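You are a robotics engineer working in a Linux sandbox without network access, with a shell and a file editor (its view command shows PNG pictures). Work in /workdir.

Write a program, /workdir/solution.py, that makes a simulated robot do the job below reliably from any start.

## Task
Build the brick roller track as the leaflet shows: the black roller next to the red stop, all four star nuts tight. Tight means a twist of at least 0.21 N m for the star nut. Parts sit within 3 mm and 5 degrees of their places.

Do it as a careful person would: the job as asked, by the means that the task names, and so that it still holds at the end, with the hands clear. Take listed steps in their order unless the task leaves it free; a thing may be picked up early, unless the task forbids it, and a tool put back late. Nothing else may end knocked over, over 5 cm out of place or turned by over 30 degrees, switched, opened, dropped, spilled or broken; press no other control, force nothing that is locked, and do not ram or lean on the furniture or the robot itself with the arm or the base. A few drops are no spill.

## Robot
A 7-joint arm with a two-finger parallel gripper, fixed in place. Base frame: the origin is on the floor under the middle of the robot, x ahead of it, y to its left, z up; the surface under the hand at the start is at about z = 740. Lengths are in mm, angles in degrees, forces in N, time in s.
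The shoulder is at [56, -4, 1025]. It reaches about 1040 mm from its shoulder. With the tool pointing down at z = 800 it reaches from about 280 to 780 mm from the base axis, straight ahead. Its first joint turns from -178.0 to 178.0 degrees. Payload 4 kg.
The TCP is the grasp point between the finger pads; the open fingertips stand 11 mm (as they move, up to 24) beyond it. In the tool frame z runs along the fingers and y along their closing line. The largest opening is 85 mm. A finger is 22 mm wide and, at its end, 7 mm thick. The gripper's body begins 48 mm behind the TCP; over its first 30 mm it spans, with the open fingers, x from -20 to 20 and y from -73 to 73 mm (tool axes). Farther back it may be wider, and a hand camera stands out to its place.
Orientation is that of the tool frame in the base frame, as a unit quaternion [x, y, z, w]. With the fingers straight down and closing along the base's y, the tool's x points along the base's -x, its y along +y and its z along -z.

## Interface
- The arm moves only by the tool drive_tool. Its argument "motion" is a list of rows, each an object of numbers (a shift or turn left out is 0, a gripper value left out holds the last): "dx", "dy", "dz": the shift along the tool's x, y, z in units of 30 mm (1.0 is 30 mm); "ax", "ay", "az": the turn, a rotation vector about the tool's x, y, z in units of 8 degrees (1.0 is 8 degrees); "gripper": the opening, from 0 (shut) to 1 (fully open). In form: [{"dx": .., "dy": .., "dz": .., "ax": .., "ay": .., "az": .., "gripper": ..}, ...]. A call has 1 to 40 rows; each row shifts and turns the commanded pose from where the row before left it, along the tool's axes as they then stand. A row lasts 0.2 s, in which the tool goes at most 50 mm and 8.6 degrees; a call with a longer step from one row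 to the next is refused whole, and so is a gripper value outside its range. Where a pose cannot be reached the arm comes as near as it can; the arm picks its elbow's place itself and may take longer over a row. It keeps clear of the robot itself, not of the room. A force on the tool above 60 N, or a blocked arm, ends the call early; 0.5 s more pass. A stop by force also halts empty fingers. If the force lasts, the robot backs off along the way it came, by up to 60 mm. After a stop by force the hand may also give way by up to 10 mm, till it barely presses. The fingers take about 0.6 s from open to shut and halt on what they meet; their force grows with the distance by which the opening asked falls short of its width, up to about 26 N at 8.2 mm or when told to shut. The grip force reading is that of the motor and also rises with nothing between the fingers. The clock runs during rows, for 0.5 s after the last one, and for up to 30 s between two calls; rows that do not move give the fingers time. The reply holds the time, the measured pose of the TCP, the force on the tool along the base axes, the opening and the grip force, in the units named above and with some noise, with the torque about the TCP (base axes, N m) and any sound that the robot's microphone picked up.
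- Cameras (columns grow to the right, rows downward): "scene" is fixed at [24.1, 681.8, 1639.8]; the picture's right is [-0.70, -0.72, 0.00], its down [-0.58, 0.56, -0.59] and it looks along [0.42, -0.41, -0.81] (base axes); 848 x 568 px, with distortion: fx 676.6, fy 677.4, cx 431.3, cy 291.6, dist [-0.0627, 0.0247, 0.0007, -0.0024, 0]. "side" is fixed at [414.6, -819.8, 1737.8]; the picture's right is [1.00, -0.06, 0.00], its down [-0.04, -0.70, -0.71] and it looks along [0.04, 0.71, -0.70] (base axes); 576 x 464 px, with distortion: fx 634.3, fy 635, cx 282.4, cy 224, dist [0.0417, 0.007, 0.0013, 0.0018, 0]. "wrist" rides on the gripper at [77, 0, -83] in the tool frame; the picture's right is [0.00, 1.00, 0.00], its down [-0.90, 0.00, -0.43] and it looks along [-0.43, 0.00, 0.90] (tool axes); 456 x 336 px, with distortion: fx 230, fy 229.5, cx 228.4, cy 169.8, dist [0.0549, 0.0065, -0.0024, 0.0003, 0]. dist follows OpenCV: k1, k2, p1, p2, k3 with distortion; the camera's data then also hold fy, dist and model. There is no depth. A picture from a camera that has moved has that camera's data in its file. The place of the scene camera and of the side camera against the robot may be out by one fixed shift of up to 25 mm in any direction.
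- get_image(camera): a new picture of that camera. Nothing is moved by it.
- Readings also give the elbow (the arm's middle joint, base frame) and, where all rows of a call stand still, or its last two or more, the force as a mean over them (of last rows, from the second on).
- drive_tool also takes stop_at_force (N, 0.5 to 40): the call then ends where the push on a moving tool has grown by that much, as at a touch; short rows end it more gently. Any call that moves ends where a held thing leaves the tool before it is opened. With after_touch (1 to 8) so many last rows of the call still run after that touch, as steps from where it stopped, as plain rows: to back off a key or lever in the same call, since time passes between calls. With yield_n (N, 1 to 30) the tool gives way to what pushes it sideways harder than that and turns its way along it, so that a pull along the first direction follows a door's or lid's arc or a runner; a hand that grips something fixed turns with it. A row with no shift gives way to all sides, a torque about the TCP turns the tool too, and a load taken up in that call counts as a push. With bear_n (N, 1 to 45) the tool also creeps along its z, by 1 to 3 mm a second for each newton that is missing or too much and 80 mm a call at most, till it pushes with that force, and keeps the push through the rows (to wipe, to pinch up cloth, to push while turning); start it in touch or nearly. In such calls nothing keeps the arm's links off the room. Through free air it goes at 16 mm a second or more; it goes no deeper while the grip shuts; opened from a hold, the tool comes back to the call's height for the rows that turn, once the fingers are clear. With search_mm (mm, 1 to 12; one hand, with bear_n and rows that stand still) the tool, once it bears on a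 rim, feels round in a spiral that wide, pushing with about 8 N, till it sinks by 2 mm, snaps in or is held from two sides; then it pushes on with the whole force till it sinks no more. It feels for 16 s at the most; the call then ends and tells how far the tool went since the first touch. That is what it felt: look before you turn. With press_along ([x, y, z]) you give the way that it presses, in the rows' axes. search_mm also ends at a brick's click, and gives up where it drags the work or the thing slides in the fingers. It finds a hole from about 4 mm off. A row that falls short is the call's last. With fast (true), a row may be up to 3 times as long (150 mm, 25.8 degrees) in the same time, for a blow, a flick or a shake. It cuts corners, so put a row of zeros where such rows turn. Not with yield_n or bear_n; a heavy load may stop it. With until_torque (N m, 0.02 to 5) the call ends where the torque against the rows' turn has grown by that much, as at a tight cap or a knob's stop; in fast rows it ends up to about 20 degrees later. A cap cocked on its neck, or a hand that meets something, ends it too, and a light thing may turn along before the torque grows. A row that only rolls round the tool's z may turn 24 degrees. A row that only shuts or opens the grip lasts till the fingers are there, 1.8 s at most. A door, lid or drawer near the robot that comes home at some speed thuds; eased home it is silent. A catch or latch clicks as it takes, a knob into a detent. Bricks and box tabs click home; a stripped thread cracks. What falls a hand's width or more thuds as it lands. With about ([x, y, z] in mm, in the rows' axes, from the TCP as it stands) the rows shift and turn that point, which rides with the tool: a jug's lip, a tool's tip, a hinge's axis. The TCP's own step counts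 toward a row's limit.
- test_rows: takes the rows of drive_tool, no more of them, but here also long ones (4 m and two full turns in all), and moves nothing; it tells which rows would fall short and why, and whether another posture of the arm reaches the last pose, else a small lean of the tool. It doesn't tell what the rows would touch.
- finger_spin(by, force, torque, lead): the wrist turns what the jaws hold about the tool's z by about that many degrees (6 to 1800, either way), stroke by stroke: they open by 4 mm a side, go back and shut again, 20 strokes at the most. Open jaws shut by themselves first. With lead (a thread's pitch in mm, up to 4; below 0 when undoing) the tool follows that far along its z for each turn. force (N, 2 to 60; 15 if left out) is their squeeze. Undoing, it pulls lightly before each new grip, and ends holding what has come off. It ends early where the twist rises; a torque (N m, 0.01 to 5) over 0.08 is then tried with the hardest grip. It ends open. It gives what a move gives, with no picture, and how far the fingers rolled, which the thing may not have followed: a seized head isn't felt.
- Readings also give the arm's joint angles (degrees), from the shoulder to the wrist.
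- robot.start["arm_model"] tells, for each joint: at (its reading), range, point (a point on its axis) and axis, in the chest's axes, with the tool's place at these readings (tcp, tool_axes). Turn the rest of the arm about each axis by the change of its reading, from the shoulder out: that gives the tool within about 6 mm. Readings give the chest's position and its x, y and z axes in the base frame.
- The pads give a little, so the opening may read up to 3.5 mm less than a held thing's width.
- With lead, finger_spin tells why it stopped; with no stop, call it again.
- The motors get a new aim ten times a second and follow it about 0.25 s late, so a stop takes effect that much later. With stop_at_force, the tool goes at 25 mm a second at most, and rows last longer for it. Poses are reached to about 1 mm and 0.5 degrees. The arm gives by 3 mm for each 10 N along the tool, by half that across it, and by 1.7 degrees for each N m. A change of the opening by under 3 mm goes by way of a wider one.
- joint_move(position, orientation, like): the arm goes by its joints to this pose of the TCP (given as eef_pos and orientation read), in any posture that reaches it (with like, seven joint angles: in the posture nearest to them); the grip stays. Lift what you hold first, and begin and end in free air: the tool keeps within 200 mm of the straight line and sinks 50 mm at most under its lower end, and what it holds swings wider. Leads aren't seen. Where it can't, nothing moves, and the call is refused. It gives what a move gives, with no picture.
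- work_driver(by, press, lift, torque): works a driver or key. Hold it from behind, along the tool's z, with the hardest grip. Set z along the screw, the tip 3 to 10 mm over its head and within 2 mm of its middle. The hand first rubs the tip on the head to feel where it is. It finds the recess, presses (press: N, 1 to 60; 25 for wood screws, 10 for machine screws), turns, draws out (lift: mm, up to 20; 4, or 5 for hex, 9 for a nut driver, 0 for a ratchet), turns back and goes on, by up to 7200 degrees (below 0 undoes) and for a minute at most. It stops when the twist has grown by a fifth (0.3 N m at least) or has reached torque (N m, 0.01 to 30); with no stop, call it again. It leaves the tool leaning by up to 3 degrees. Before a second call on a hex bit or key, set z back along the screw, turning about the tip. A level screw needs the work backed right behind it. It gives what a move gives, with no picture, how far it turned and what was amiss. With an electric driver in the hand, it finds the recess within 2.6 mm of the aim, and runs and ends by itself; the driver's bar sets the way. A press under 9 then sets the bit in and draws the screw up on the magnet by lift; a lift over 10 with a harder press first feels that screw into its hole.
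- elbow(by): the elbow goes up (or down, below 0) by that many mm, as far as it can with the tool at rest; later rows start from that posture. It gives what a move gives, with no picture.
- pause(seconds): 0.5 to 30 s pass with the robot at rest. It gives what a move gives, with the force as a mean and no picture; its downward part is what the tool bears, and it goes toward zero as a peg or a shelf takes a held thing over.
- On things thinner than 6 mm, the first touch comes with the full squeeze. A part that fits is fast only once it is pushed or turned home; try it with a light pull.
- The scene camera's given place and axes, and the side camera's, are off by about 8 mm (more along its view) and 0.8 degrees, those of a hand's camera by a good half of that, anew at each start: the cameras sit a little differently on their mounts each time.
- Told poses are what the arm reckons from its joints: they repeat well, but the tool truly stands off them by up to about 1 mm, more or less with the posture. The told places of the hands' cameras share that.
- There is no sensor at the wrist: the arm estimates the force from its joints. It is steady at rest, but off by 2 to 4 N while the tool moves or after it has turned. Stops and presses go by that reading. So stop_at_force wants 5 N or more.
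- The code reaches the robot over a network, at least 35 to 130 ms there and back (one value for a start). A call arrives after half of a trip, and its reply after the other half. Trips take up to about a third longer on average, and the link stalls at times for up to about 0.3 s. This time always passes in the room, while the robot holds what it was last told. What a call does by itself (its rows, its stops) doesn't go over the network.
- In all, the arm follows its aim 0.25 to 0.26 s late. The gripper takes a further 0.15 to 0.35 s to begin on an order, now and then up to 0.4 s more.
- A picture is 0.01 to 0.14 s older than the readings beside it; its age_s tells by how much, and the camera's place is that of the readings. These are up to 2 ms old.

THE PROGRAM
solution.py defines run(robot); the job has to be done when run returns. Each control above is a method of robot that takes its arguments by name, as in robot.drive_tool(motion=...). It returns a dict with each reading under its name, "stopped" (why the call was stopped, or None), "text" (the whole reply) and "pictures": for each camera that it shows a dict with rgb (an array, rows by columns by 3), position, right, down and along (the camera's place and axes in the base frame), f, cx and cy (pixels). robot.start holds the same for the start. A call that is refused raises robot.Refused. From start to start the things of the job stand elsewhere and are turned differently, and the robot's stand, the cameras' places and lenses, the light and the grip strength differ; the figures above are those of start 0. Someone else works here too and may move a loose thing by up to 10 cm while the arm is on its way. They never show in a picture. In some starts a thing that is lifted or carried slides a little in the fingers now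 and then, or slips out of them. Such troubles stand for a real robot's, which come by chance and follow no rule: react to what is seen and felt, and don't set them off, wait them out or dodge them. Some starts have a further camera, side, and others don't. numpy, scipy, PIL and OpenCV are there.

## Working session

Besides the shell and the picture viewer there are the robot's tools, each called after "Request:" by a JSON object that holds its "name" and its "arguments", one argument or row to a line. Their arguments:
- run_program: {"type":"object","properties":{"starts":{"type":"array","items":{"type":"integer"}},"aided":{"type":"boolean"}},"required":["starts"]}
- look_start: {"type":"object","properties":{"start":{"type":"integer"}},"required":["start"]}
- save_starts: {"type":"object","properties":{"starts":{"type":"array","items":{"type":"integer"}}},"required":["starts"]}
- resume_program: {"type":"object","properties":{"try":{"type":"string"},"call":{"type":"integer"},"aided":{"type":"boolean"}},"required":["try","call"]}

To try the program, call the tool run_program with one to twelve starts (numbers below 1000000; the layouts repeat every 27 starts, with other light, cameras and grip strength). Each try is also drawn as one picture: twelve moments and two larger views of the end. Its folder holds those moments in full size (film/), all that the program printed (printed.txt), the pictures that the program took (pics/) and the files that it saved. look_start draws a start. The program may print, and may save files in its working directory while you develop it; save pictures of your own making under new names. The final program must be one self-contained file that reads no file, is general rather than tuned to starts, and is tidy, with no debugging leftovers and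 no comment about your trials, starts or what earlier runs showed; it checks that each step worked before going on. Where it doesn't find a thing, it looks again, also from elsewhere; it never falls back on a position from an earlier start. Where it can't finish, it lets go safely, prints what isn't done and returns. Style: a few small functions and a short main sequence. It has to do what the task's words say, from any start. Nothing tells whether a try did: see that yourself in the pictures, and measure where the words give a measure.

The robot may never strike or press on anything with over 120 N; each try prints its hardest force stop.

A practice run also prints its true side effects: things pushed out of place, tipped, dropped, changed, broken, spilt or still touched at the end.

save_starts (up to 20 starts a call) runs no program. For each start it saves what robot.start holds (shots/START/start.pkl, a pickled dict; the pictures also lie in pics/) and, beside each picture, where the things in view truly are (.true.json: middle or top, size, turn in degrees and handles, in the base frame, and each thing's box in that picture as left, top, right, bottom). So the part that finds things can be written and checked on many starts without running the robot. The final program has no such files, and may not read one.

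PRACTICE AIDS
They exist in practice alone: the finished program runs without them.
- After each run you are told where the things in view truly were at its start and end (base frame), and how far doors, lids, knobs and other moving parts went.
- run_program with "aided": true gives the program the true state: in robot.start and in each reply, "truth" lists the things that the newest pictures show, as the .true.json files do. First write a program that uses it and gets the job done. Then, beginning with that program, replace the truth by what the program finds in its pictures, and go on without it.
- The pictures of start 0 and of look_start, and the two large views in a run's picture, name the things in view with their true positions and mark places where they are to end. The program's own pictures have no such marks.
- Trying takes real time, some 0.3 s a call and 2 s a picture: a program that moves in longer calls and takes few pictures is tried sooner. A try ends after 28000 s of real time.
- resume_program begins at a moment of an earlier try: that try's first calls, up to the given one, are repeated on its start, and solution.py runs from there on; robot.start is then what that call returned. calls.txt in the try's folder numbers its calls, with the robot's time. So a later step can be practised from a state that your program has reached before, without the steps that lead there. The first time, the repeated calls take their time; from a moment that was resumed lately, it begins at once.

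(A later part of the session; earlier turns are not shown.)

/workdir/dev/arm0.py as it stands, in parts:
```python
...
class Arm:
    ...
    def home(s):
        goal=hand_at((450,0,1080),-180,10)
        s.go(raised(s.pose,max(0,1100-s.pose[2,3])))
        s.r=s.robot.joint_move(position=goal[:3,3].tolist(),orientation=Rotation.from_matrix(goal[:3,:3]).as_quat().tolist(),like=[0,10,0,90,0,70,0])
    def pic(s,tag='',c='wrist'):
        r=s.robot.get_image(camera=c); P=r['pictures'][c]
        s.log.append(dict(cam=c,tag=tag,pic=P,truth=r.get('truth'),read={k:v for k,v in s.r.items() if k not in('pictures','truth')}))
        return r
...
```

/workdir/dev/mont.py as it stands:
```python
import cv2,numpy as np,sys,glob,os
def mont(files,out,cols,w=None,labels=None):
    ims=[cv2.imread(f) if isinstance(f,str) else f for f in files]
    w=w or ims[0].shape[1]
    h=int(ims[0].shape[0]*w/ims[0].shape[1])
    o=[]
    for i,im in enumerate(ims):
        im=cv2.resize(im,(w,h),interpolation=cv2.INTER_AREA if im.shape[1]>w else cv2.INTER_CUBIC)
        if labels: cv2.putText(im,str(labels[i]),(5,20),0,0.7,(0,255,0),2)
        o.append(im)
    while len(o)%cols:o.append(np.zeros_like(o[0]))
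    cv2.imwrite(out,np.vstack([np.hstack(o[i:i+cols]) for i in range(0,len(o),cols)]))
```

View /workdir/dev/a.png

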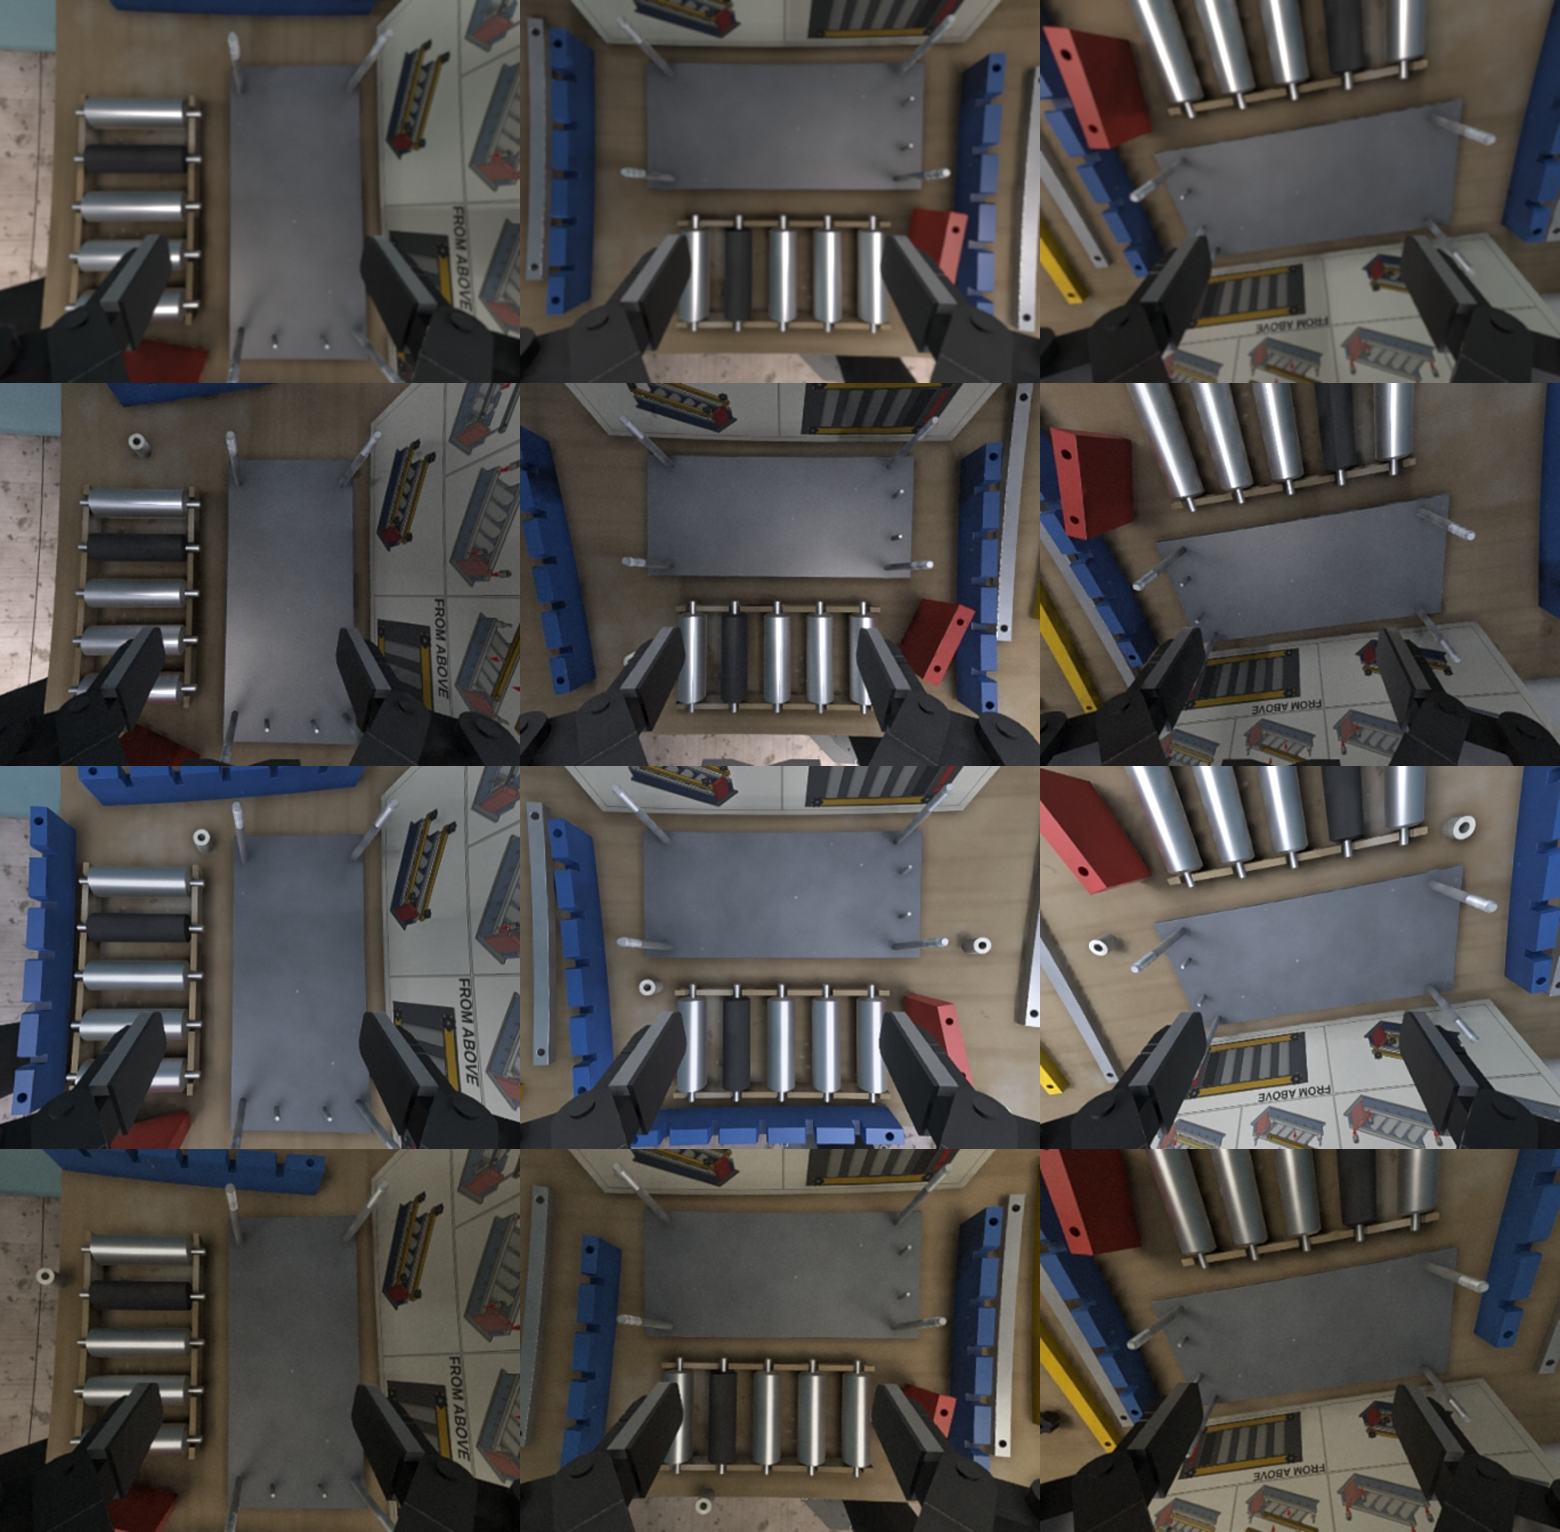

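```bash
mkdir -p /workdir/src; cd /workdir/src; cat > p1_geometry.py <<'E'
"""Builds the brick roller track with the wrist camera alone.

Poses are 4 x 4 matrices in the base frame, in mm and degrees. A part's frame lies in its
middle, with x along its length and z up as it sits in the finished track.
"""
from collections import namedtuple
from dataclasses import dataclass
from functools import lru_cache
from itertools import product

import cv2
import numpy as np
from numpy.linalg import inv, norm
from scipy.spatial.transform import Rotation

TABLE = 740.0


class Trouble(Exception):
    """A step did not work."""


# ------------------------------------------------------------------ poses and solids

def frame(at=(0, 0, 0), turn=(0, 0, 0)):
    pose = np.eye(4)
    pose[:3, :3] = Rotation.from_rotvec(turn, degrees=True).as_matrix()
    pose[:3, 3] = at
    return pose


def twist(pose):
    """The shift and the rotation vector of a pose, as six numbers."""
    return np.r_[pose[:3, 3], Rotation.from_matrix(pose[:3, :3]).as_rotvec(degrees=True)]


def apply(pose, points):
    return np.asarray(points, float) @ pose[:3, :3].T + pose[:3, 3]


def raised(pose, height):
    return frame((0, 0, height)) @ pose


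def apart(a, b):
    return norm(a[:3, 3] - b[:3, 3])


def unit(vectors):
    return vectors / (norm(vectors, axis=-1, keepdims=True) + 1e-9)


def polar(radius, angle):
    return np.stack([radius * np.cos(np.radians(angle)), radius * np.sin(np.radians(angle))], -1)


Solid = namedtuple("Solid", "pose half radius")  # a box whose edges along z may be rounded


def box(at, size, radius=0, turn=(0, 0, 0)):
    return Solid(frame(at, turn), np.array(size) / 2, radius)


def moved(pose, solids):
    return [s._replace(pose=pose @ s.pose) for s in solids]


def corners(solid):
    return apply(solid.pose, np.array(list(product((-1, 1), repeat=3))) * solid.half)


def distance(solid, points):
    """How far the points are outside the solid; below zero inside it."""
    q = np.abs((points - solid.pose[:3, 3]) @ solid.pose[:3, :3]) - solid.half
    u, v = q[..., 0] + solid.radius, q[..., 1] + solid.radius
    flat = np.hypot(np.maximum(u, 0), np.maximum(v, 0)) + np.minimum(np.maximum(u, v), 0)
    return np.maximum(flat - solid.radius, q[..., 2])


def skin(solids, step):
    """Points spread over the surfaces of the solids."""
    cloud = []
    for s in solids:
        axes = [np.linspace(-h, h, int(2 * h / step) + 2) for h in s.half]
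        p = np.stack(np.meshgrid(*axes), -1).reshape(-1, 3)
        p = p[(np.abs(p) > s.half - 1e-6).any(1)]
        core = np.clip(p[:, :2], s.radius - s.half[:2], s.half[:2] - s.radius)
        out = p[:, :2] - core
        p[:, :2] = core + unit(out) * np.minimum(norm(out, axis=1, keepdims=True), s.radius)
        cloud.append(apply(s.pose, p))
    return np.vstack(cloud)


def clearance(solids, points):
    """The least distance of the points from the solids, up to 30 mm."""
    low, high = points.min(0) - 30, points.max(0) + 30
    least = 30.0
    for s in solids:
        span = np.abs(s.pose[:3, :3]) @ s.half
        if (s.pose[:3, 3] + span > low).all() and (s.pose[:3, 3] - span < high).all():
            least = min(least, distance(s, points).min())
    return least


# ------------------------------------------------------------------ the parts

def prism_edges(polygon, height, pose=np.eye(4), step=5):
    """Points on a prism's edges, each with the edge's direction and its two faces' normals."""
    a = np.c_[polygon, np.zeros(len(polygon))]
    along = np.roll(a, -1, 0) - a
    up = np.array([0, 0, 1.0])
    out = unit(np.cross(along, up))
    edges = []
    for i in range(len(a)):
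        for k in shares(norm(along[i]), step):
            edges += [(a[i] + k * along[i] + side * height / 2 * up, unit(along[i]), out[i], side * up)
                      for side in (1, -1)]
        edges += [(a[i] + (k - 0.5) * height * up, up, out[i], out[i - 1]) for k in shares(height, step)]
    edges = np.array(edges) @ pose[:3, :3].T
    edges[:, 0] += pose[:3, 3]
    return edges


def shares(length, step):
    count = max(1, round(length / step))
    return (np.arange(count) + 0.5) / count


def ring_edges(centres, radius, light_inside=False):
    """Points on circles that lie in level faces, with direction, bright side and face normal."""
    edges = []
    for centre, angle in product(centres, range(0, 360, 15)):
        out = np.r_[polar(1, angle), 0]
        edges.append((centre + radius * out, np.cross((0, 0, 1), out),
                      -out if light_inside else out, (0, 0, np.sign(centre[2]))))
    return np.array(edges).reshape(-1, 4, 3)


def rectangle(length, width):
    return np.array([(1, -1), (1, 1), (-1, 1), (-1, -1)]) * (length / 2, width / 2)


def circle(radius):
    return polar(radius, np.arange(0, 360, 15))


def hole_pair(offset, height, radius):
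    return ring_edges(list(product((offset, -offset), (0,), (height / 2, -height / 2))), radius)


@dataclass(eq=False)
class Kind:
    name: str
    count: int
    size: tuple
    colour: str
    outline: np.ndarray
    rings: np.ndarray
    solids: list


def plain_kind(name, count, size, colour, rings):
    return Kind(name, count, size, colour, prism_edges(rectangle(*size[:2]), size[2]), rings,
                [box((0, 0, 0), size)])


SLOTS = (104, 52, 0, -52, -104)
STUDS = [(135, -62), (-135, 62), (-135, -62), (135, 62)]
STUD_TOP = 103
PIN_LINE = 142
NO_RINGS = ring_edges([], 0)

BED = plain_kind("track bed", 1, (330, 150, 6), "grey", NO_RINGS)
BED.solids += [box((x, y, STUD_TOP / 2 - 3), (8, 8, STUD_TOP), 4) for x, y in STUDS]
BED.solids += [box((PIN_LINE, y, 11), (6, 6, 28), 3) for y in (26, -26)]
KEEPER = plain_kind("keeper bar", 2, (300, 16, 10), "grey", hole_pair(135, 10, 4.5))
RAIL = plain_kind("guide rail", 2, (300, 18, 14), "yellow", hole_pair(135, 14, 4.5))
STOP = plain_kind("end stop", 1, (84, 16, 70), "red", hole_pair(26, 70, 3.5))
PLATE = plain_kind("side plate", 2, (300, 16, 40), "blue", hole_pair(135, 40, 4.5))
NOTCH = [(6.5, 20), (4.5, 16), (4.5, 6), (-4.5, 6), (-4.5, 16), (-6.5, 20)]
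PLATE.outline = prism_edges([(150, -20), (150, 20), *[(s + x, z) for s in SLOTS for x, z in NOTCH],
                             (-150, 20), (-150, -20)], 16, frame(turn=(90, 0, 0)))
ROLLER = Kind("roller", 5, (100, 32, 32), "grey", prism_edges(circle(16), 100, frame(turn=(0, 90, 0))),
              NO_RINGS, [box((0, 0, 0), (32, 32, 100), 16, (0, 90, 0)),
                         box((0, 0, 0), (8, 8, 134), 4, (0, 90, 0))])
FACES = [(0, 0, 10), (0, 0, -10)]
SPACER = Kind("spacer", 4, (18, 18, 20), "white", prism_edges(circle(9), 20),
              np.vstack([ring_edges(FACES, 4.4), ring_edges(FACES, 9, True)]),
              [box((0, 0, 0), (18, 18, 20), 9)])
LOBES = np.arange(0, 360, 10)
NUT = Kind("star nut", 4, (32, 29, 15), "black",
           prism_edges(polar(14.25 + 1.75 * np.cos(np.radians(6 * LOBES)), LOBES), 15),
           ring_edges([(0, 0, 7.5), (0, 0, -7.5)], 4.5), [box((0, 0, 0), (32, 32, 15), 16)])
KINDS = (PLATE, RAIL, STOP, KEEPER, ROLLER, SPACER, NUT)


@dataclass(eq=False)
class Thing:
    kind: Kind
    pose: np.ndarray
    black: bool = False

    @property
    def solids(self):
        return moved(self.pose, self.kind.solids)


# ------------------------------------------------------------------ the hand's shape

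OPEN = 85
MOUNT = frame((76.9, 0, -83.1), (0, -25.47, 0)) @ frame(turn=(0, 0, 90))
BODY = [box((0, 0, -101), (80, 80, 78), 40), box((0, 0, -250), (94, 94, 220), 47),
        box((65, 0, -165), (42, 92, 42)), box((85, 0, -96), (40, 30, 40)), box((-47, 0, -102), (26, 36, 36))]


def fingertip(opening):
    """How far the fingertips stand beyond the TCP."""
    return np.sqrt(57 ** 2 - (opening / 2 - 6) ** 2) - 33


def fingers(opening):
    tip, gap = fingertip(opening), opening / 2
    links = 64 + opening / 9
    spans = [(11, gap, gap + 8, tip - 15, tip), (11, gap, gap + 14, tip - 38, tip - 15),
             (14, gap, gap + 32, tip - 58, tip - 38), (20, 0, links, -95, tip - 58)]
    return [box((0, side * (y0 + y1) / 2, (z0 + z1) / 2), (2 * x, y1 - y0, z1 - z0))
            for (x, y0, y1, z0, z1), side in product(spans, (1, -1))]


@lru_cache(None)
def hand_points(opening):
    return np.vstack([skin(fingers(opening), 5), skin(BODY, 12)])

E
cat > p2_vision.py <<'E'

# ------------------------------------------------------------------ pictures

def log_colour(rgb):
    """Log red to green, log blue to green and log brightness."""
    log = np.log(rgb.astype(np.float32) + 6)
    return np.dstack([log[..., 0] - log[..., 1], log[..., 2] - log[..., 1], log[..., 1]])


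def ramp(values, low, high):
    return np.clip((values - low) / (high - low), 0, 1).astype(np.float32)


def told_camera(picture):
    pose = frame(picture["position"])
    pose[:3, :3] = Rotation.from_matrix(np.transpose([picture[k] for k in ("right", "down", "along")])).as_matrix()
    return pose


class Camera:
    """What is known of the wrist camera: its true seat on the hand and the wood's colour in it."""

    def __init__(self, start):
        told = told_camera(start["pictures"]["wrist"]) @ inv(MOUNT)
        self.shift = frame(start["eef_pos"] - told[:3, 3])
        self.mount = MOUNT
        self.wood = None

    def learn_wood(self, views):
        colours = np.vstack([log_colour(v.rgb)[::4, ::4].reshape(-1, 3) for v in views])
        warmth = colours[:, 0] - colours[:, 1]
        warm = colours[(warmth > np.percentile(warmth, 10) + 0.2) & (warmth < 0.8)]
        self.wood = np.median(warm, 0)


class View:
    """A wrist picture with the hand's pose."""

    def __init__(self, camera, picture, opening):
        self.camera, self.picture, self.rgb = camera, picture, picture["rgb"]
        self.hand = camera.shift @ told_camera(picture) @ inv(MOUNT)
        self.fingers = moved(self.hand, fingers(opening))
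        self.maps = {}

    @property
    def pose(self):
        return self.hand @ self.camera.mount

    def pixels(self, points):
        q, lens = apply(inv(self.pose), points), self.picture
        x, y = (np.clip(q[..., i] / np.maximum(q[..., 2], 1), -3, 3) for i in (0, 1))
        k1, k2, p1, p2, _ = lens["dist"]
        r2 = x * x + y * y
        scale = 1 + k1 * r2 + k2 * r2 * r2
        return np.stack([lens["f"] * (x * scale + 2 * p1 * x * y + p2 * (r2 + 2 * x * x)) + lens["cx"],
                         lens["fy"] * (y * scale + 2 * p2 * x * y + p1 * (r2 + 2 * y * y)) + lens["cy"]], -1)

    def colour(self, name):
        """How much each pixel is of that colour, from 0 to 1; "light" is plain brightness."""
        if not self.maps:
            red, blue, light = np.moveaxis(log_colour(self.rgb) - self.camera.wood, -1, 0)
            cool = 3 * blue - 1.9 * red
            grey = np.minimum(ramp(cool, 0.1, 0.85), ramp(cool, 1.8, 1.25))
            around = cv2.medianBlur(np.ascontiguousarray(self.rgb[..., 1]), 71) + 6.0
            contrast = np.log((self.rgb[..., 1] + 6.0) / around)
            self.maps = dict(blue=ramp(cool, 1.0, 2.0), yellow=ramp(cool, -0.4, -1.4), red=ramp(red, 0.12, 0.42),
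                             grey=grey, wood=ramp(np.hypot(red, blue), 0.2, 0.08),
                             white=ramp(contrast, -0.1, 0.5) * ramp(cool, 0, 0.4) * ramp(cool, 1.8, 1.25),
                             black=ramp(contrast, 0, -0.5) * ramp(cool, 0, 0.4),
                             light=np.exp(contrast).astype(np.float32))
        return self.maps[name]

    def unhidden(self, solids=()):
        """A mask of the pixels that neither the fingers nor these solids cover."""
        mask = np.zeros(self.rgb.shape[:2], np.float32)
        mask[2:-2, 2:-2] = 1
        for solid in [*self.fingers, *solids]:
            hull = cv2.convexHull(self.pixels(corners(solid)).round().astype(np.int32))
            cv2.fillConvexPoly(mask, hull, 0)
        return cv2.erode(mask, np.ones((3, 3)))


def sample(image, pixels):
    pixels = pixels.astype(np.float32)
    return cv2.remap(image, pixels[..., 0], pixels[..., 1], cv2.INTER_LINEAR)


# ------------------------------------------------------------------ fitting a part to pictures

def edges_in_sight(view, thing):
    """For the outline and the rings: points, directions, the way their map falls, and that map."""
    eye = apply(inv(thing.pose), view.pose[:3, 3])
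    points, along, first, second = thing.kind.outline.transpose(1, 0, 2)
    rim = ((eye - points) * first).sum(1) * ((eye - points) * second).sum(1) < 0
    yield points[rim], along[rim], (first + second)[rim], thing.kind.colour
    points, along, bright, face = thing.kind.rings.transpose(1, 0, 2)
    facing = (unit(eye - points) * face).sum(1) > 0.35
    yield points[facing], along[facing], -bright[facing], "light"


def find_edges(view, thing, mask, reach):
    """Rows of: model point, pixels per mm across the edge, offset of the edge seen, on the outline."""
    rows = [np.zeros((0, 8))]
    for points, along, falling, colour in edges_in_sight(view, thing):
        if not len(points):
            continue
        points = apply(thing.pose, points)
        pixels = view.pixels(points)
        slope = np.stack([view.pixels(points + step) - pixels for step in np.eye(3) / 10], -1) * 10
        tangent, outward = (np.einsum("nij,nj->ni", slope, v @ thing.pose[:3, :3].T) for v in (along, falling))
        across = unit(tangent[:, ::-1] * (1, -1))
        across *= np.sign((across * outward).sum(1, keepdims=True))
        steps = np.arange(-reach - 1.5, reach + 1.6, 0.5)
        line = pixels[:, None] + steps[:, None] * across[:, None]
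        profile = sum(sample(view.colour(colour), line + k * unit(tangent)[:, None]) for k in (-1, 0, 1)) / 3
        fall = np.maximum(profile[:, :-4] - profile[:, 4:], 0)
        steps = steps[2:-2]
        peak = steps[np.argmax(fall * np.exp(-0.5 * (steps / reach) ** 2), 1)]
        weight = fall ** 2 * (np.abs(steps - peak[:, None]) < 1.6)
        offset = (weight * steps).sum(1) / (weight.sum(1) + 1e-9)
        offset[(weight.max(1) < 0.15 ** 2) | (np.abs(peak) > reach)] = np.nan
        seen = sample(mask, line)[:, len(steps) // 2 - 1:len(steps) // 2 + 6].min(1) > 0.9
        rows.append(np.c_[points, np.einsum("ni,nij->nj", across, slope), offset,
                          np.full(len(points), colour != "light")][seen])
    return np.vstack(rows)


def motion_slopes(edges, pivot):
    """How the edges' pixels move with small shifts and turns about the pivot's axes."""
    slope, arm = edges[:, 3:6] @ pivot[:3, :3], apply(inv(pivot), edges[:, :3])
    return np.c_[slope, np.radians(np.cross(arm, slope))]


LEVEL = (20, 20, 0, 0, 0, 10)
FREE = (20, 20, 20, 20, 20, 20)


def fit(views, thing, slack=LEVEL, reaches=(6, 4, 3, 2, 2), others=(), axes=np.eye(4), calibrate=False):
    """Moves the thing, as far as its slack along these axes lets it, onto its edges in the views.

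    With calibrate the camera's seat is corrected too. Returns the share of edges that agree.
    """
    masks = [view.unhidden(others) for view in views]
    slack = np.r_[slack, np.array([5, 5, 5, 1, 1, 1]) * calibrate, 0.5]
    total = np.zeros(13)
    for reach in reaches:
        pivot = axes.copy()
        pivot[:3, 3] = thing.pose[:3, 3]
        found = [find_edges(view, thing, mask, reach) for view, mask in zip(views, masks)]
        slopes = np.vstack([np.c_[motion_slopes(e, pivot), -motion_slopes(e, view.pose), e[:, 7]]
                            for e, view in zip(found, views)])
        offsets = np.vstack(found)[:, 6]
        hit = ~np.isnan(offsets)
        if hit.sum() < 10:
            return 0.0
        slopes, offsets, step = slopes[hit] * slack, offsets[hit], np.zeros(13)
        for tolerance in np.geomspace(reach, reach / 4, 8):
            weighted = slopes.T / (1 + ((offsets - slopes @ step) / tolerance) ** 2) ** 2
            step = np.linalg.solve(weighted @ slopes + np.eye(13), weighted @ offsets - total)
        total[:12] += step[:12]
        change = step * slack
        thing.pose = pivot @ frame(change[:3], change[3:6]) @ inv(pivot) @ thing.pose
        views[0].camera.mount = views[0].camera.mount @ frame(change[6:9], change[9:12])
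    return float((np.abs(offsets - slopes @ step) < 1).sum() / len(hit))


# ------------------------------------------------------------------ searching the table

CELL = 2.0
GRID = np.stack(np.meshgrid(np.arange(150, 1150, CELL), np.arange(-700, 1100, CELL), indexing="ij"), -1)


def mosaic(views, colour, height, others=()):
    """A top-down map of a colour at this height above the table."""
    points = np.dstack([GRID, np.full(GRID.shape[:2], TABLE + height)])
    total, weights = 0, 1e-6
    for view in views:
        pixels = view.pixels(points)
        weight = sample(view.unhidden(others), pixels) * unit(view.pose[:3, 3] - points)[..., 2] ** 8
        total, weights = total + weight * sample(view.colour(colour), pixels), weights + weight
    return (total / weights).astype(np.float32)


def template(length, width, yaw):
    """Plus over a part's footprint and minus over a band around it."""
    reach = int(np.hypot(length, width) / 2 / CELL) + 8
    cells = np.arange(-reach, reach + 1) * CELL
    points = np.stack(np.meshgrid(cells, cells, [0], indexing="ij"), -1)[:, :, 0]
    outside = distance(box((0, 0, 0), (length, width, 999), width / 2 * (length < 40), (0, 0, yaw)), points)
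    inner, band = outside < -1, (outside > 4) & (outside < 13)
    return (inner / inner.sum() - band / band.sum()).astype(np.float32)


def candidates(image, kind):
    """Level poses on the table where the map looks like this kind, the likeliest first."""
    length, width, height = kind.size
    yaws = np.arange(0, 180, 450 / length) if length > 40 else [0]
    score, turn = np.full(image.shape, -1, np.float32), np.zeros(image.shape)
    for yaw in yaws:
        response = cv2.filter2D(image, -1, template(length, width, yaw))
        turn[response > score] = yaw
        score = np.maximum(score, response)
    for _ in range(40):
        cell = np.unravel_index(score.argmax(), score.shape)
        if score[cell] < 0.25:
            return
        pose = frame((*GRID[cell], TABLE + height / 2), (0, 0, turn[cell]))
        yield float(score[cell]), Thing(kind, pose)
        around = Solid(pose, np.array([length * 0.6 + 8, width * 0.6 + 8, 999]), 0)
        score[distance(around, np.dstack([GRID, GRID[..., 0] * 0 + TABLE])) < 0] = -1


def run_of(flags, start):
    """The first and last index of the run of true flags around the start, bridging small gaps."""
    flags = cv2.morphologyEx(flags.astype(np.uint8)[None], cv2.MORPH_CLOSE, np.ones((1, 15)))[0]
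    gaps = np.r_[-1, np.flatnonzero(flags == 0), len(flags)]
    return gaps[gaps < start].max() + 1, gaps[gaps > start].min() - 1


def find_room(views, bed):
    """The table's top, and as solids the wall behind it and the leaflet that stands behind the bed."""
    wood = mosaic(views, "wood", 0)
    xs, ys = GRID[:, 0, 0], GRID[0, :, 1]
    x, y = bed.pose[:2, 3]
    row, column = np.searchsorted(xs, x), np.searchsorted(ys, y)
    beside = (np.abs(ys - y) > 300) & (np.abs(ys - y) < 520)
    front, back = xs[list(run_of(np.percentile(wood[:, beside], 65, axis=1) > 0.5, row))]
    share = np.percentile(wood[(xs > front + 10) & (xs < back - 10)], 75, axis=0)
    right, left = ys[list(run_of((share > 0.5) | (np.abs(ys - y) < 400), column))]
    rear = corners(bed.solids[0])[:, 0].max()
    behind = np.median(wood[:, np.abs(ys - y) < 120], 1)
    foot = xs[(xs > rear + 4) & (behind < 0.4)].min()
    paper = wood[np.searchsorted(xs, foot + 8)] < 0.4
    first, last = ys[list(run_of(paper & (np.abs(ys - y) < 280), column))]
    leaflet = frame((foot, (first + last) / 2, TABLE), (0, 16, 0))
    top = box(((front + back) / 2, (right + left) / 2, TABLE - 25), (back - front, left - right, 50))
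    wall = box((back + 50, y, 1300), (100, 3000, 1200))
    return top, [wall, *moved(leaflet, [box((15, 0, 150), (30, last - first, 310))])]

E
cat > /workdir/dev/build.sh <<'E'
cd /workdir; cat src/p*.py > dev/prog.py
E
sh /workdir/dev/build.sh; cd /workdir/dev; cat > data.py <<'E'
from prog import *
import pickle,prog
np.set_printoptions(precision=2,suppress=True,linewidth=200)
def load(s,f=None):
    L=pickle.load(open(f or f'/workdir/data/survey{s}.pkl','rb'))
    cam=Camera(dict(L[0]['read'],pictures={'wrist':L[0]['pic']}))
    V={}
    for l in L:
        if l.get('cam')=='wrist': V.setdefault(l['tag'],[]).append(View(cam,l['pic'],l['read']['width']))
    cam.learn_wood(V['survey'])
    tr=[l for l in L if l.get('tag')=='scene']
    tr=tr[0]['truth'] if tr else None; tr=tr['things'] if isinstance(tr,dict) else tr
    return cam,V,tr
def draw(view,things,k=2,reach=None):
    im=cv2.resize(view.rgb[:,:,::-1],None,fx=k,fy=k,interpolation=cv2.INTER_CUBIC)
    def dot(u,c): cv2.circle(im,tuple(np.round(((u+.5)*k-.5)*8).astype(int).tolist()),5,c,-1,cv2.LINE_AA,3)
    for t in things:
        e=find_edges(view,t,view.unhidden(),reach or 2)
        for u,o in zip(view.pixels(e[:,:3]),e[:,6]): dot(u,(0,255,0) if abs(o)<1 else (0,0,255))
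    return im
def yaw(p): return np.degrees(np.arctan2(p[1,0],p[0,0]))
NAMES={'slotted side plate':PLATE,'keeper bar':KEEPER,'guide rail':RAIL,'steel roller':ROLLER,'brake roller':ROLLER,'end stop':STOP,'spacer':SPACER,'track bed':BED}
E
cat > t8.py <<'E'
from data import *
import time
for s in range(27):
    cam,V,tr=load(s); S=V['survey']; t0=time.time()
    sc,bed=next(candidates(mosaic(S,'grey',3),BED)); t1=time.time()
    q0=fit(S,bed,reaches=(8,6,4))
    q=fit(S+V['calib'],bed,reaches=(8,6,4,3,2,2,2),calibrate=True)
    top,room=find_room(S,bed)
    rack=[t for t in tr if t['name']=='steel roller'][0]['centre']
    c=corners(top); lf=room[1]; f=apply(lf.pose,(-15,0,-150))
    print(s,'%.2f %.2f'%(sc,q),bed.pose[:2,3]-tr[0]['centre'][:2],'%.1f'%((yaw(bed.pose)-tr[0]['yaw']+90)%180-90),twist(inv(MOUNT)@cam.mount),(np.r_[c.min(0)[:2],c.max(0)[:2],f[:2]]-rack[:2]*3).astype(int),int(lf.half[1]),'%.1f %.1f'%(t1-t0,time.time()-t1))
E
python t8.py
```

```text
0 0.94 0.94 [0.03 0.63] -0.1 [-1.34  2.08  1.74 -0.1  -0.29 -0.16] [-197 -873  393  595  273   19] 196 2.4 0.5Traceback (most recent call last):
  File "/workdir/dev/t8.py", line 8, in <module>
    top,room=find_room(S,bed)
             ~~~~~~~~~^^^^^^^
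  File "/workdir/dev/prog.py", line 461, in find_room
    share = np.percentile(wood[(xs > front + 10) & (xs < back - 10)], 75, axis=0)
    return _quantile_unchecked(
        a, q, axis, out, overwrite_input, method, keepdims, weights)
    return _ureduce(a,
                    func=_quantile_ureduce_func,
    ...<5 lines>...
                    overwrite_input=overwrite_input,
                    method=method)
    r = func(a, **kwargs)
    result = _quantile(arr,
                       quantiles=q,
    ...<2 lines>...
                       out=out,
                       weights=wgt)
    slices_having_nans = np.isnan(arr[-1, ...])
                                  ~~~^^^^^^^^^
IndexError: index -1 is out of bounds for axis 0 with size 0
```

```bash
cd /workdir/dev; cat > t9.py <<'E'
from data import *
from mont import mont
ims=[]
for s in (0,1,4,11):
    cam,V,tr=load(s); S=V['survey']; print(cam.wood)
    for c,h in(('wood',0),('grey',5),('white',20),('black',8)):
        ims.append(cv2.cvtColor((mosaic(S,c,h)[::-1,::-1][50:,20:-50]*255).astype(np.uint8),cv2.COLOR_GRAY2BGR))
mont([ims[i] for i in (0,1,4,5,8,9,2,3,14,15)],'a.png',2,700)
E
python t9.py
```

```text
[ 0.12 -0.19  4.6 ]
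[ 0.11 -0.05  4.82]
[ 0.1  -0.11  4.51]
[ 0.1  -0.15  4.53]
```

View /workdir/dev/a.png

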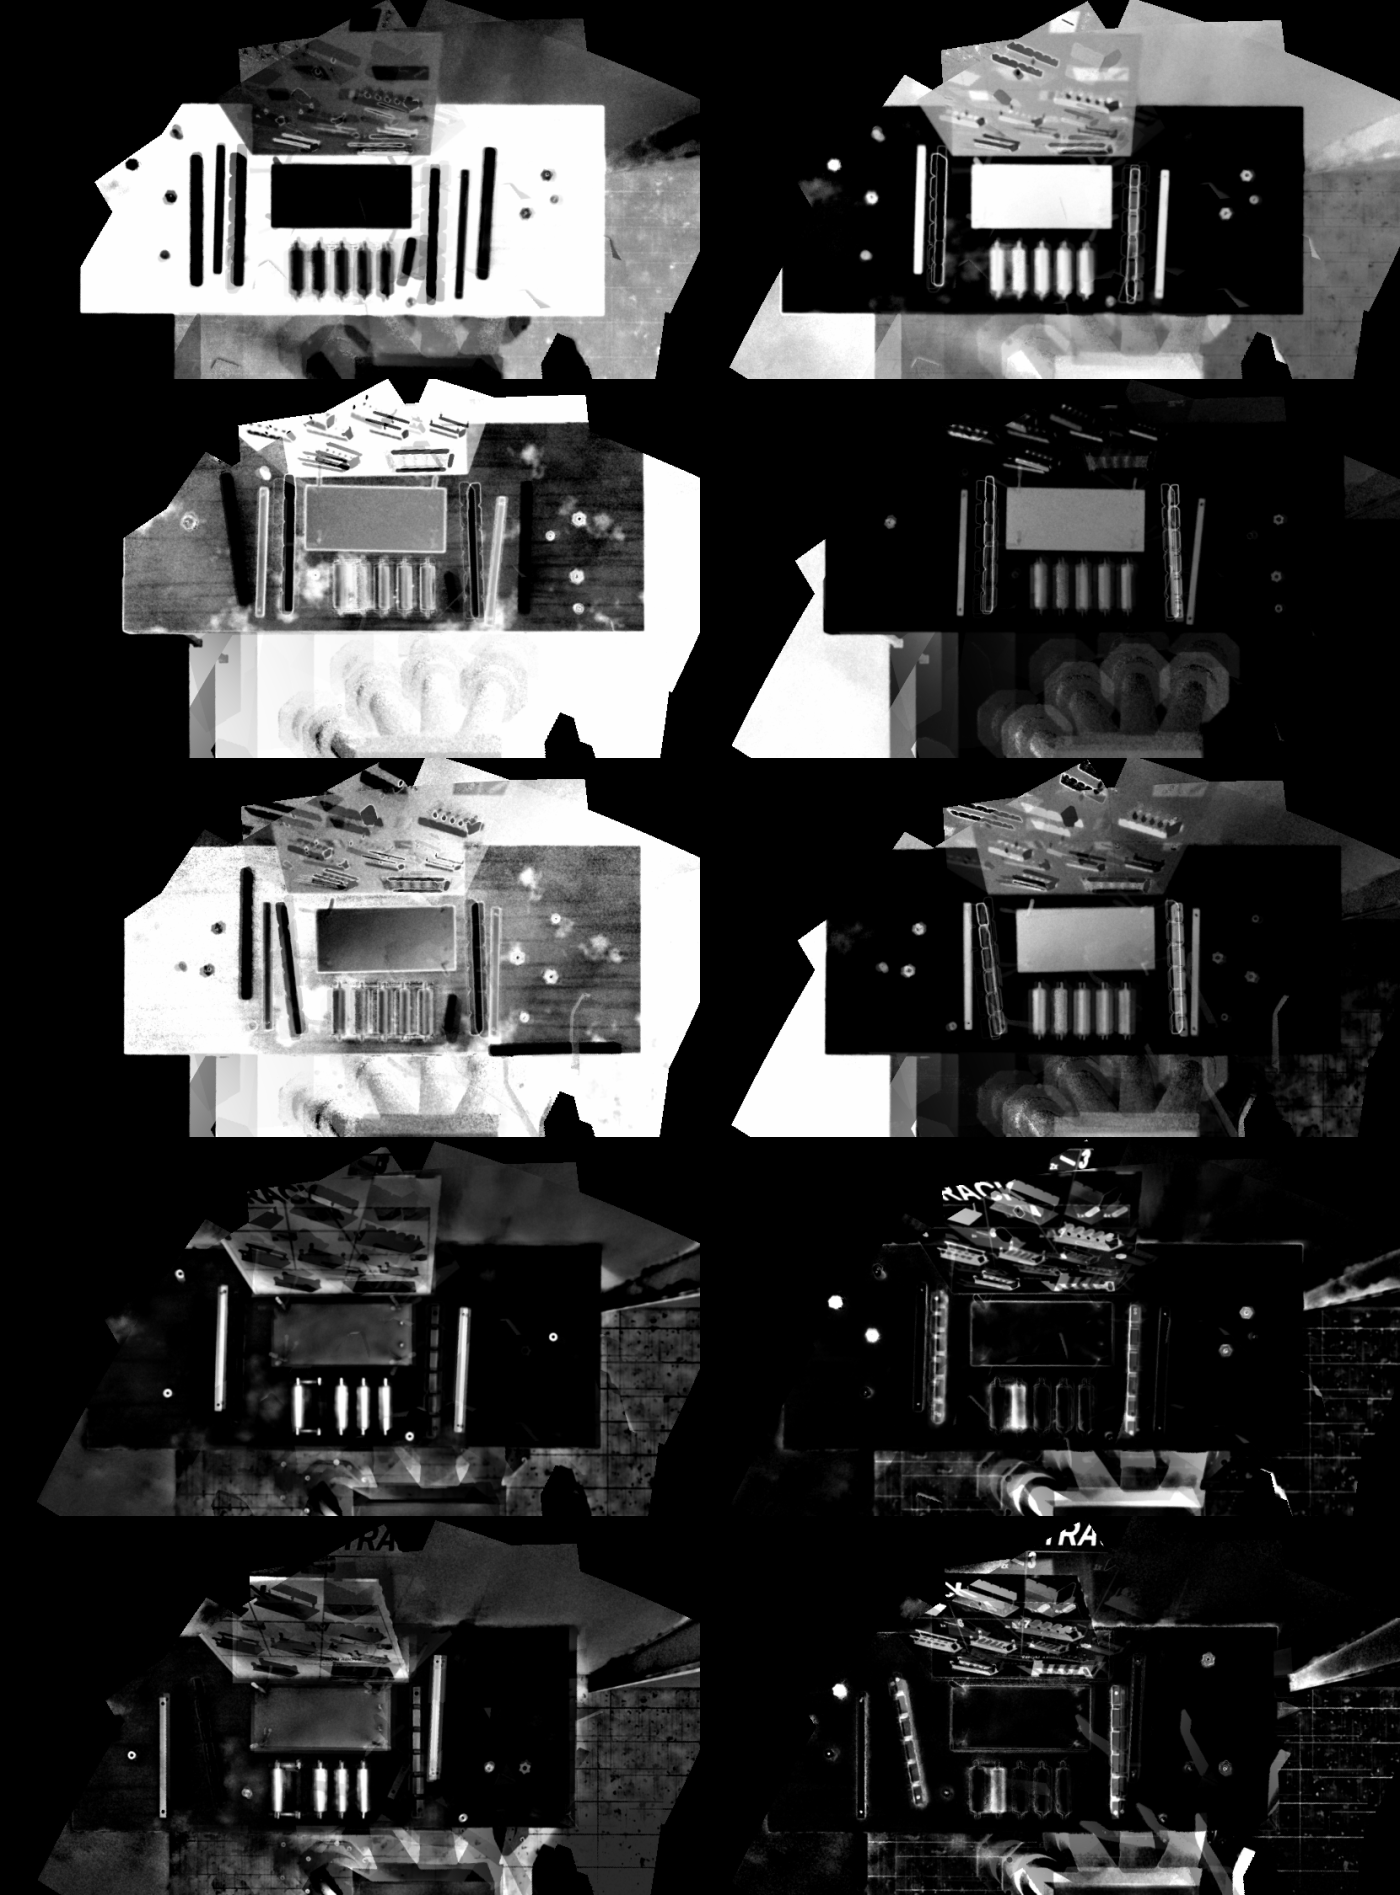

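```bash
cd /workdir/src; python - <<'E'
s=open('p2_vision.py').read()
i=s.index("    def learn_wood"); j=s.index("class View")
s=s[:i]+'''    def learn_wood(self, views):
        """Takes the wood's colour from the warmer half of what lies on the table's level ahead."""
        ahead = np.dstack([*np.meshgrid(np.linspace(480, 780, 40), np.linspace(-250, 650, 90)), np.full((90, 40), TABLE)])
        colours = np.vstack([sample(log_colour(v.rgb), v.pixels(ahead))[sample(v.unhidden(), v.pixels(ahead)) > 0.9]
                             for v in views])
        warmth = colours[:, 0] - colours[:, 1]
        self.wood = np.median(colours[warmth > np.percentile(warmth, 40)], 0)


'''+s[j:]
i=s.index("        if not self.maps:"); j=s.index("        return self.maps[name]")
s=s[:i]+'''        if not self.maps:
            tint = log_colour(self.rgb) - self.camera.wood
            wooden = tint[norm(tint, axis=-1) < 0.1]
            red, blue = np.moveaxis(tint - (np.median(wooden, 0) if len(wooden) > 5000 else 0), -1, 0)
            cool = 3 * blue - 1.9 * red
            green = np.ascontiguousarray(self.rgb[..., 1])
            light = np.float32((green + 6.0) / (cv2.medianBlur(green, 71) + 6.0))
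            grey = np.minimum(ramp(cool, 0.1, 0.85), ramp(cool, 1.8, 1.25))
            self.maps = dict(blue=ramp(cool, 1.0, 2.0), yellow=ramp(cool, -0.4, -1.4), red=ramp(red, 0.12, 0.42),
                             grey=grey, white=ramp(light, 0.9, 1.6) * ramp(grey, 0, 0.4),
                             wood=ramp(np.hypot(red, blue), 0.16, 0.06), light=light)
'''+s[j:]
s=s.replace('''    """Log red to green, log blue to green and log brightness."""''','''    """The logarithms of red to green and of blue to green."""''')
s=s.replace("return np.dstack([log[..., 0] - log[..., 1], log[..., 2] - log[..., 1], log[..., 1]])","return log[..., ::2] - log[..., 1:2]")
s=s.replace("self.fingers = moved(self.hand, fingers(opening))","self.fingers = [s._replace(half=s.half + 1.5) for s in moved(self.hand, fingers(opening))]")
open('p2_vision.py','w').write(s)
s=open('p1_geometry.py').read()
s=s.replace('(32, 29, 15), "black"','(32, 29, 15), "grey"')
open('p1_geometry.py','w').write(s)
E
sh ../dev/build.sh; cd ../dev; python t8.py
```

```text
0 0.94 0.94 [0.07 0.47] -0.1 [-1.89  2.35  1.87 -0.05 -0.21 -0.11] [-107 -619  389  603  271    2] 213 2.3 0.4
1 0.97 0.94 [-0.18  1.15] 0.1 [-2.52 -1.63  1.52 -0.18  0.03  0.19] [-111 -617  389  613  265   14] 211 2.3 0.5
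2 0.97 0.96 [1.66 0.46] -0.1 [-3.63 -5.09  0.29 -0.38  0.05  0.05] [-105 -619  391  615  271   39] 212 2.9 0.4
3 0.95 0.91 [0.51 0.55] 0.1 [-0.42 -0.14  0.01 -0.39  0.43 -0.24] [-105 -619  389  515  265   17] 214 2.5 0.5
4 0.90 0.91 [0.65 0.29] 0.0 [ 3.53 -3.23 -2.63  0.05  0.02 -0.25] [-109 -619  391  615  277   14] 213 2.6 0.5
5 0.97 0.95 [0.29 0.26] 0.2 [-3.64  1.27  4.21 -0.39  0.09 -0.17] [-105 -619  389  569  269    9] 210 2.3 0.4
6 0.88 0.93 [-0.12 -0.46] -0.2 [-1.61 -2.41  3.35  0.08 -0.02 -0.1 ] [-107 -619  389  583  277   13] 212 2.3 0.4
7 0.96 0.93 [0.25 0.38] -0.5 [-3.73 -4.42 -7.78  0.05 -0.04  0.03] [-107 -617  389  613  275   37] 210 2.5 0.5
8 0.97 0.90 [ 0.02 -1.83] 0.3 [ 1.72 -0.88 -6.02  0.16  0.31  0.7 ] [-107 -621  389  613  271   -1] 212 2.4 0.5
9 0.97 0.96 [-0.15  0.81] -0.1 [ 3.01 -2.89 -0.09 -0.34 -0.38  0.14] [-105 -617  391  615  277   61] 190 2.5 0.5
10 0.95 0.91 [-0.12  0.18] 0.5 [ 1.87  2.9   2.1  -0.22 -0.07 -0.44] [-107 -619  389  549  267   -8] 215 2.5 0.5
11 0.91 0.89 [-0.8  -1.56] -0.6 [  6.1   -4.44 -10.91  -0.14  -0.19  -0.09] [-107 -621  389  569  269   -2] 211 2.5 0.4
12 0.96 0.95 [0.6  0.78] -0.1 [ 0.79 -2.59 -1.69  0.17  0.3  -0.09] [-105 -619  391  571  275   -3] 212 2.4 0.5
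13 0.96 0.97 [-0.09  0.62] 0.0 [-0.42 -1.01  4.64  0.06 -0.16  0.  ] [-107 -619  389  613  273    1] 212 2.4 0.4
14 0.96 0.94 [-0.1  1. ] 0.1 [-0.79  0.17 -4.87 -0.08  0.15 -0.13] [-107 -617  391  613  271    4] 213 2.4 0.5
15 0.96 0.93 [-0.59  0.97] 0.3 [-3.1  -4.38  0.11 -0.12 -0.09  0.13] [-107 -617  389  537  271  -36] 251 2.2 0.4
16 0.96 0.92 [-0.11 -0.06] -0.1 [ 2.03 -0.57  3.34  0.17  0.19  0.15] [-105 -619  391  613  275  -14] 211 2.0 0.4
17 0.96 0.96 [-0.17  0.28] 0.3 [-1.17  2.84  4.4  -0.02  0.2  -0.03] [-105 -619  389  575  273   90] 203 2.5 0.5
18 0.93 0.94 [0.1  0.98] -0.2 [-5.81  0.8   7.21  0.05 -0.25 -0.55] [-105 -619  391  577  265   11] 214 2.5 0.5
19 0.97 0.95 [ 0.13 -0.23] 0.3 [-3.09  0.43  3.2  -0.36  0.49  0.37] [-105 -619  389  607  273   -1] 212 2.4 0.4
20 0.91 0.94 [-0.14  0.81] 0.3 [-1.12  0.14  9.09 -0.65 -0.01  0.43] [-105 -619  389  563  265  -17] 212 2.4 0.5
21 0.95 0.92 [-0.07  0.12] 0.2 [ 3.71  0.15 -4.25 -0.36 -0.04 -0.05] [-105 -619  391  613  269   20] 241 2.3 0.4
22 0.91 0.93 [-0.57 -0.52] -0.0 [-0.4   0.87 12.36 -0.28  0.14 -0.37] [-107 -619  389  569  267   62] 147 2.1 0.4
23 0.95 0.97 [-0.55  0.3 ] -0.3 [ 4.    1.67  7.51 -0.14 -0.25 -0.44] [-105 -617  389  613  273    0] 213 2.3 0.4
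24 0.96 0.95 [0.1  0.34] 0.2 [-4.04  3.56 -5.8   0.1   0.37  0.02] [-105 -619  391  613  273   -1] 212 2.3 0.5
25 0.97 0.95 [-0.27  0.51] -0.0 [ 0.04 -0.37  1.96 -0.08  0.17  0.34] [-105 -619  391  605  271    6] 213 2.4 0.5
26 0.90 0.95 [0.22 0.63] 0.0 [ 1.72 -3.16  1.   -0.87 -0.08 -0.5 ] [-111 -619  389  601  271    1] 212 2.3 0.5
```

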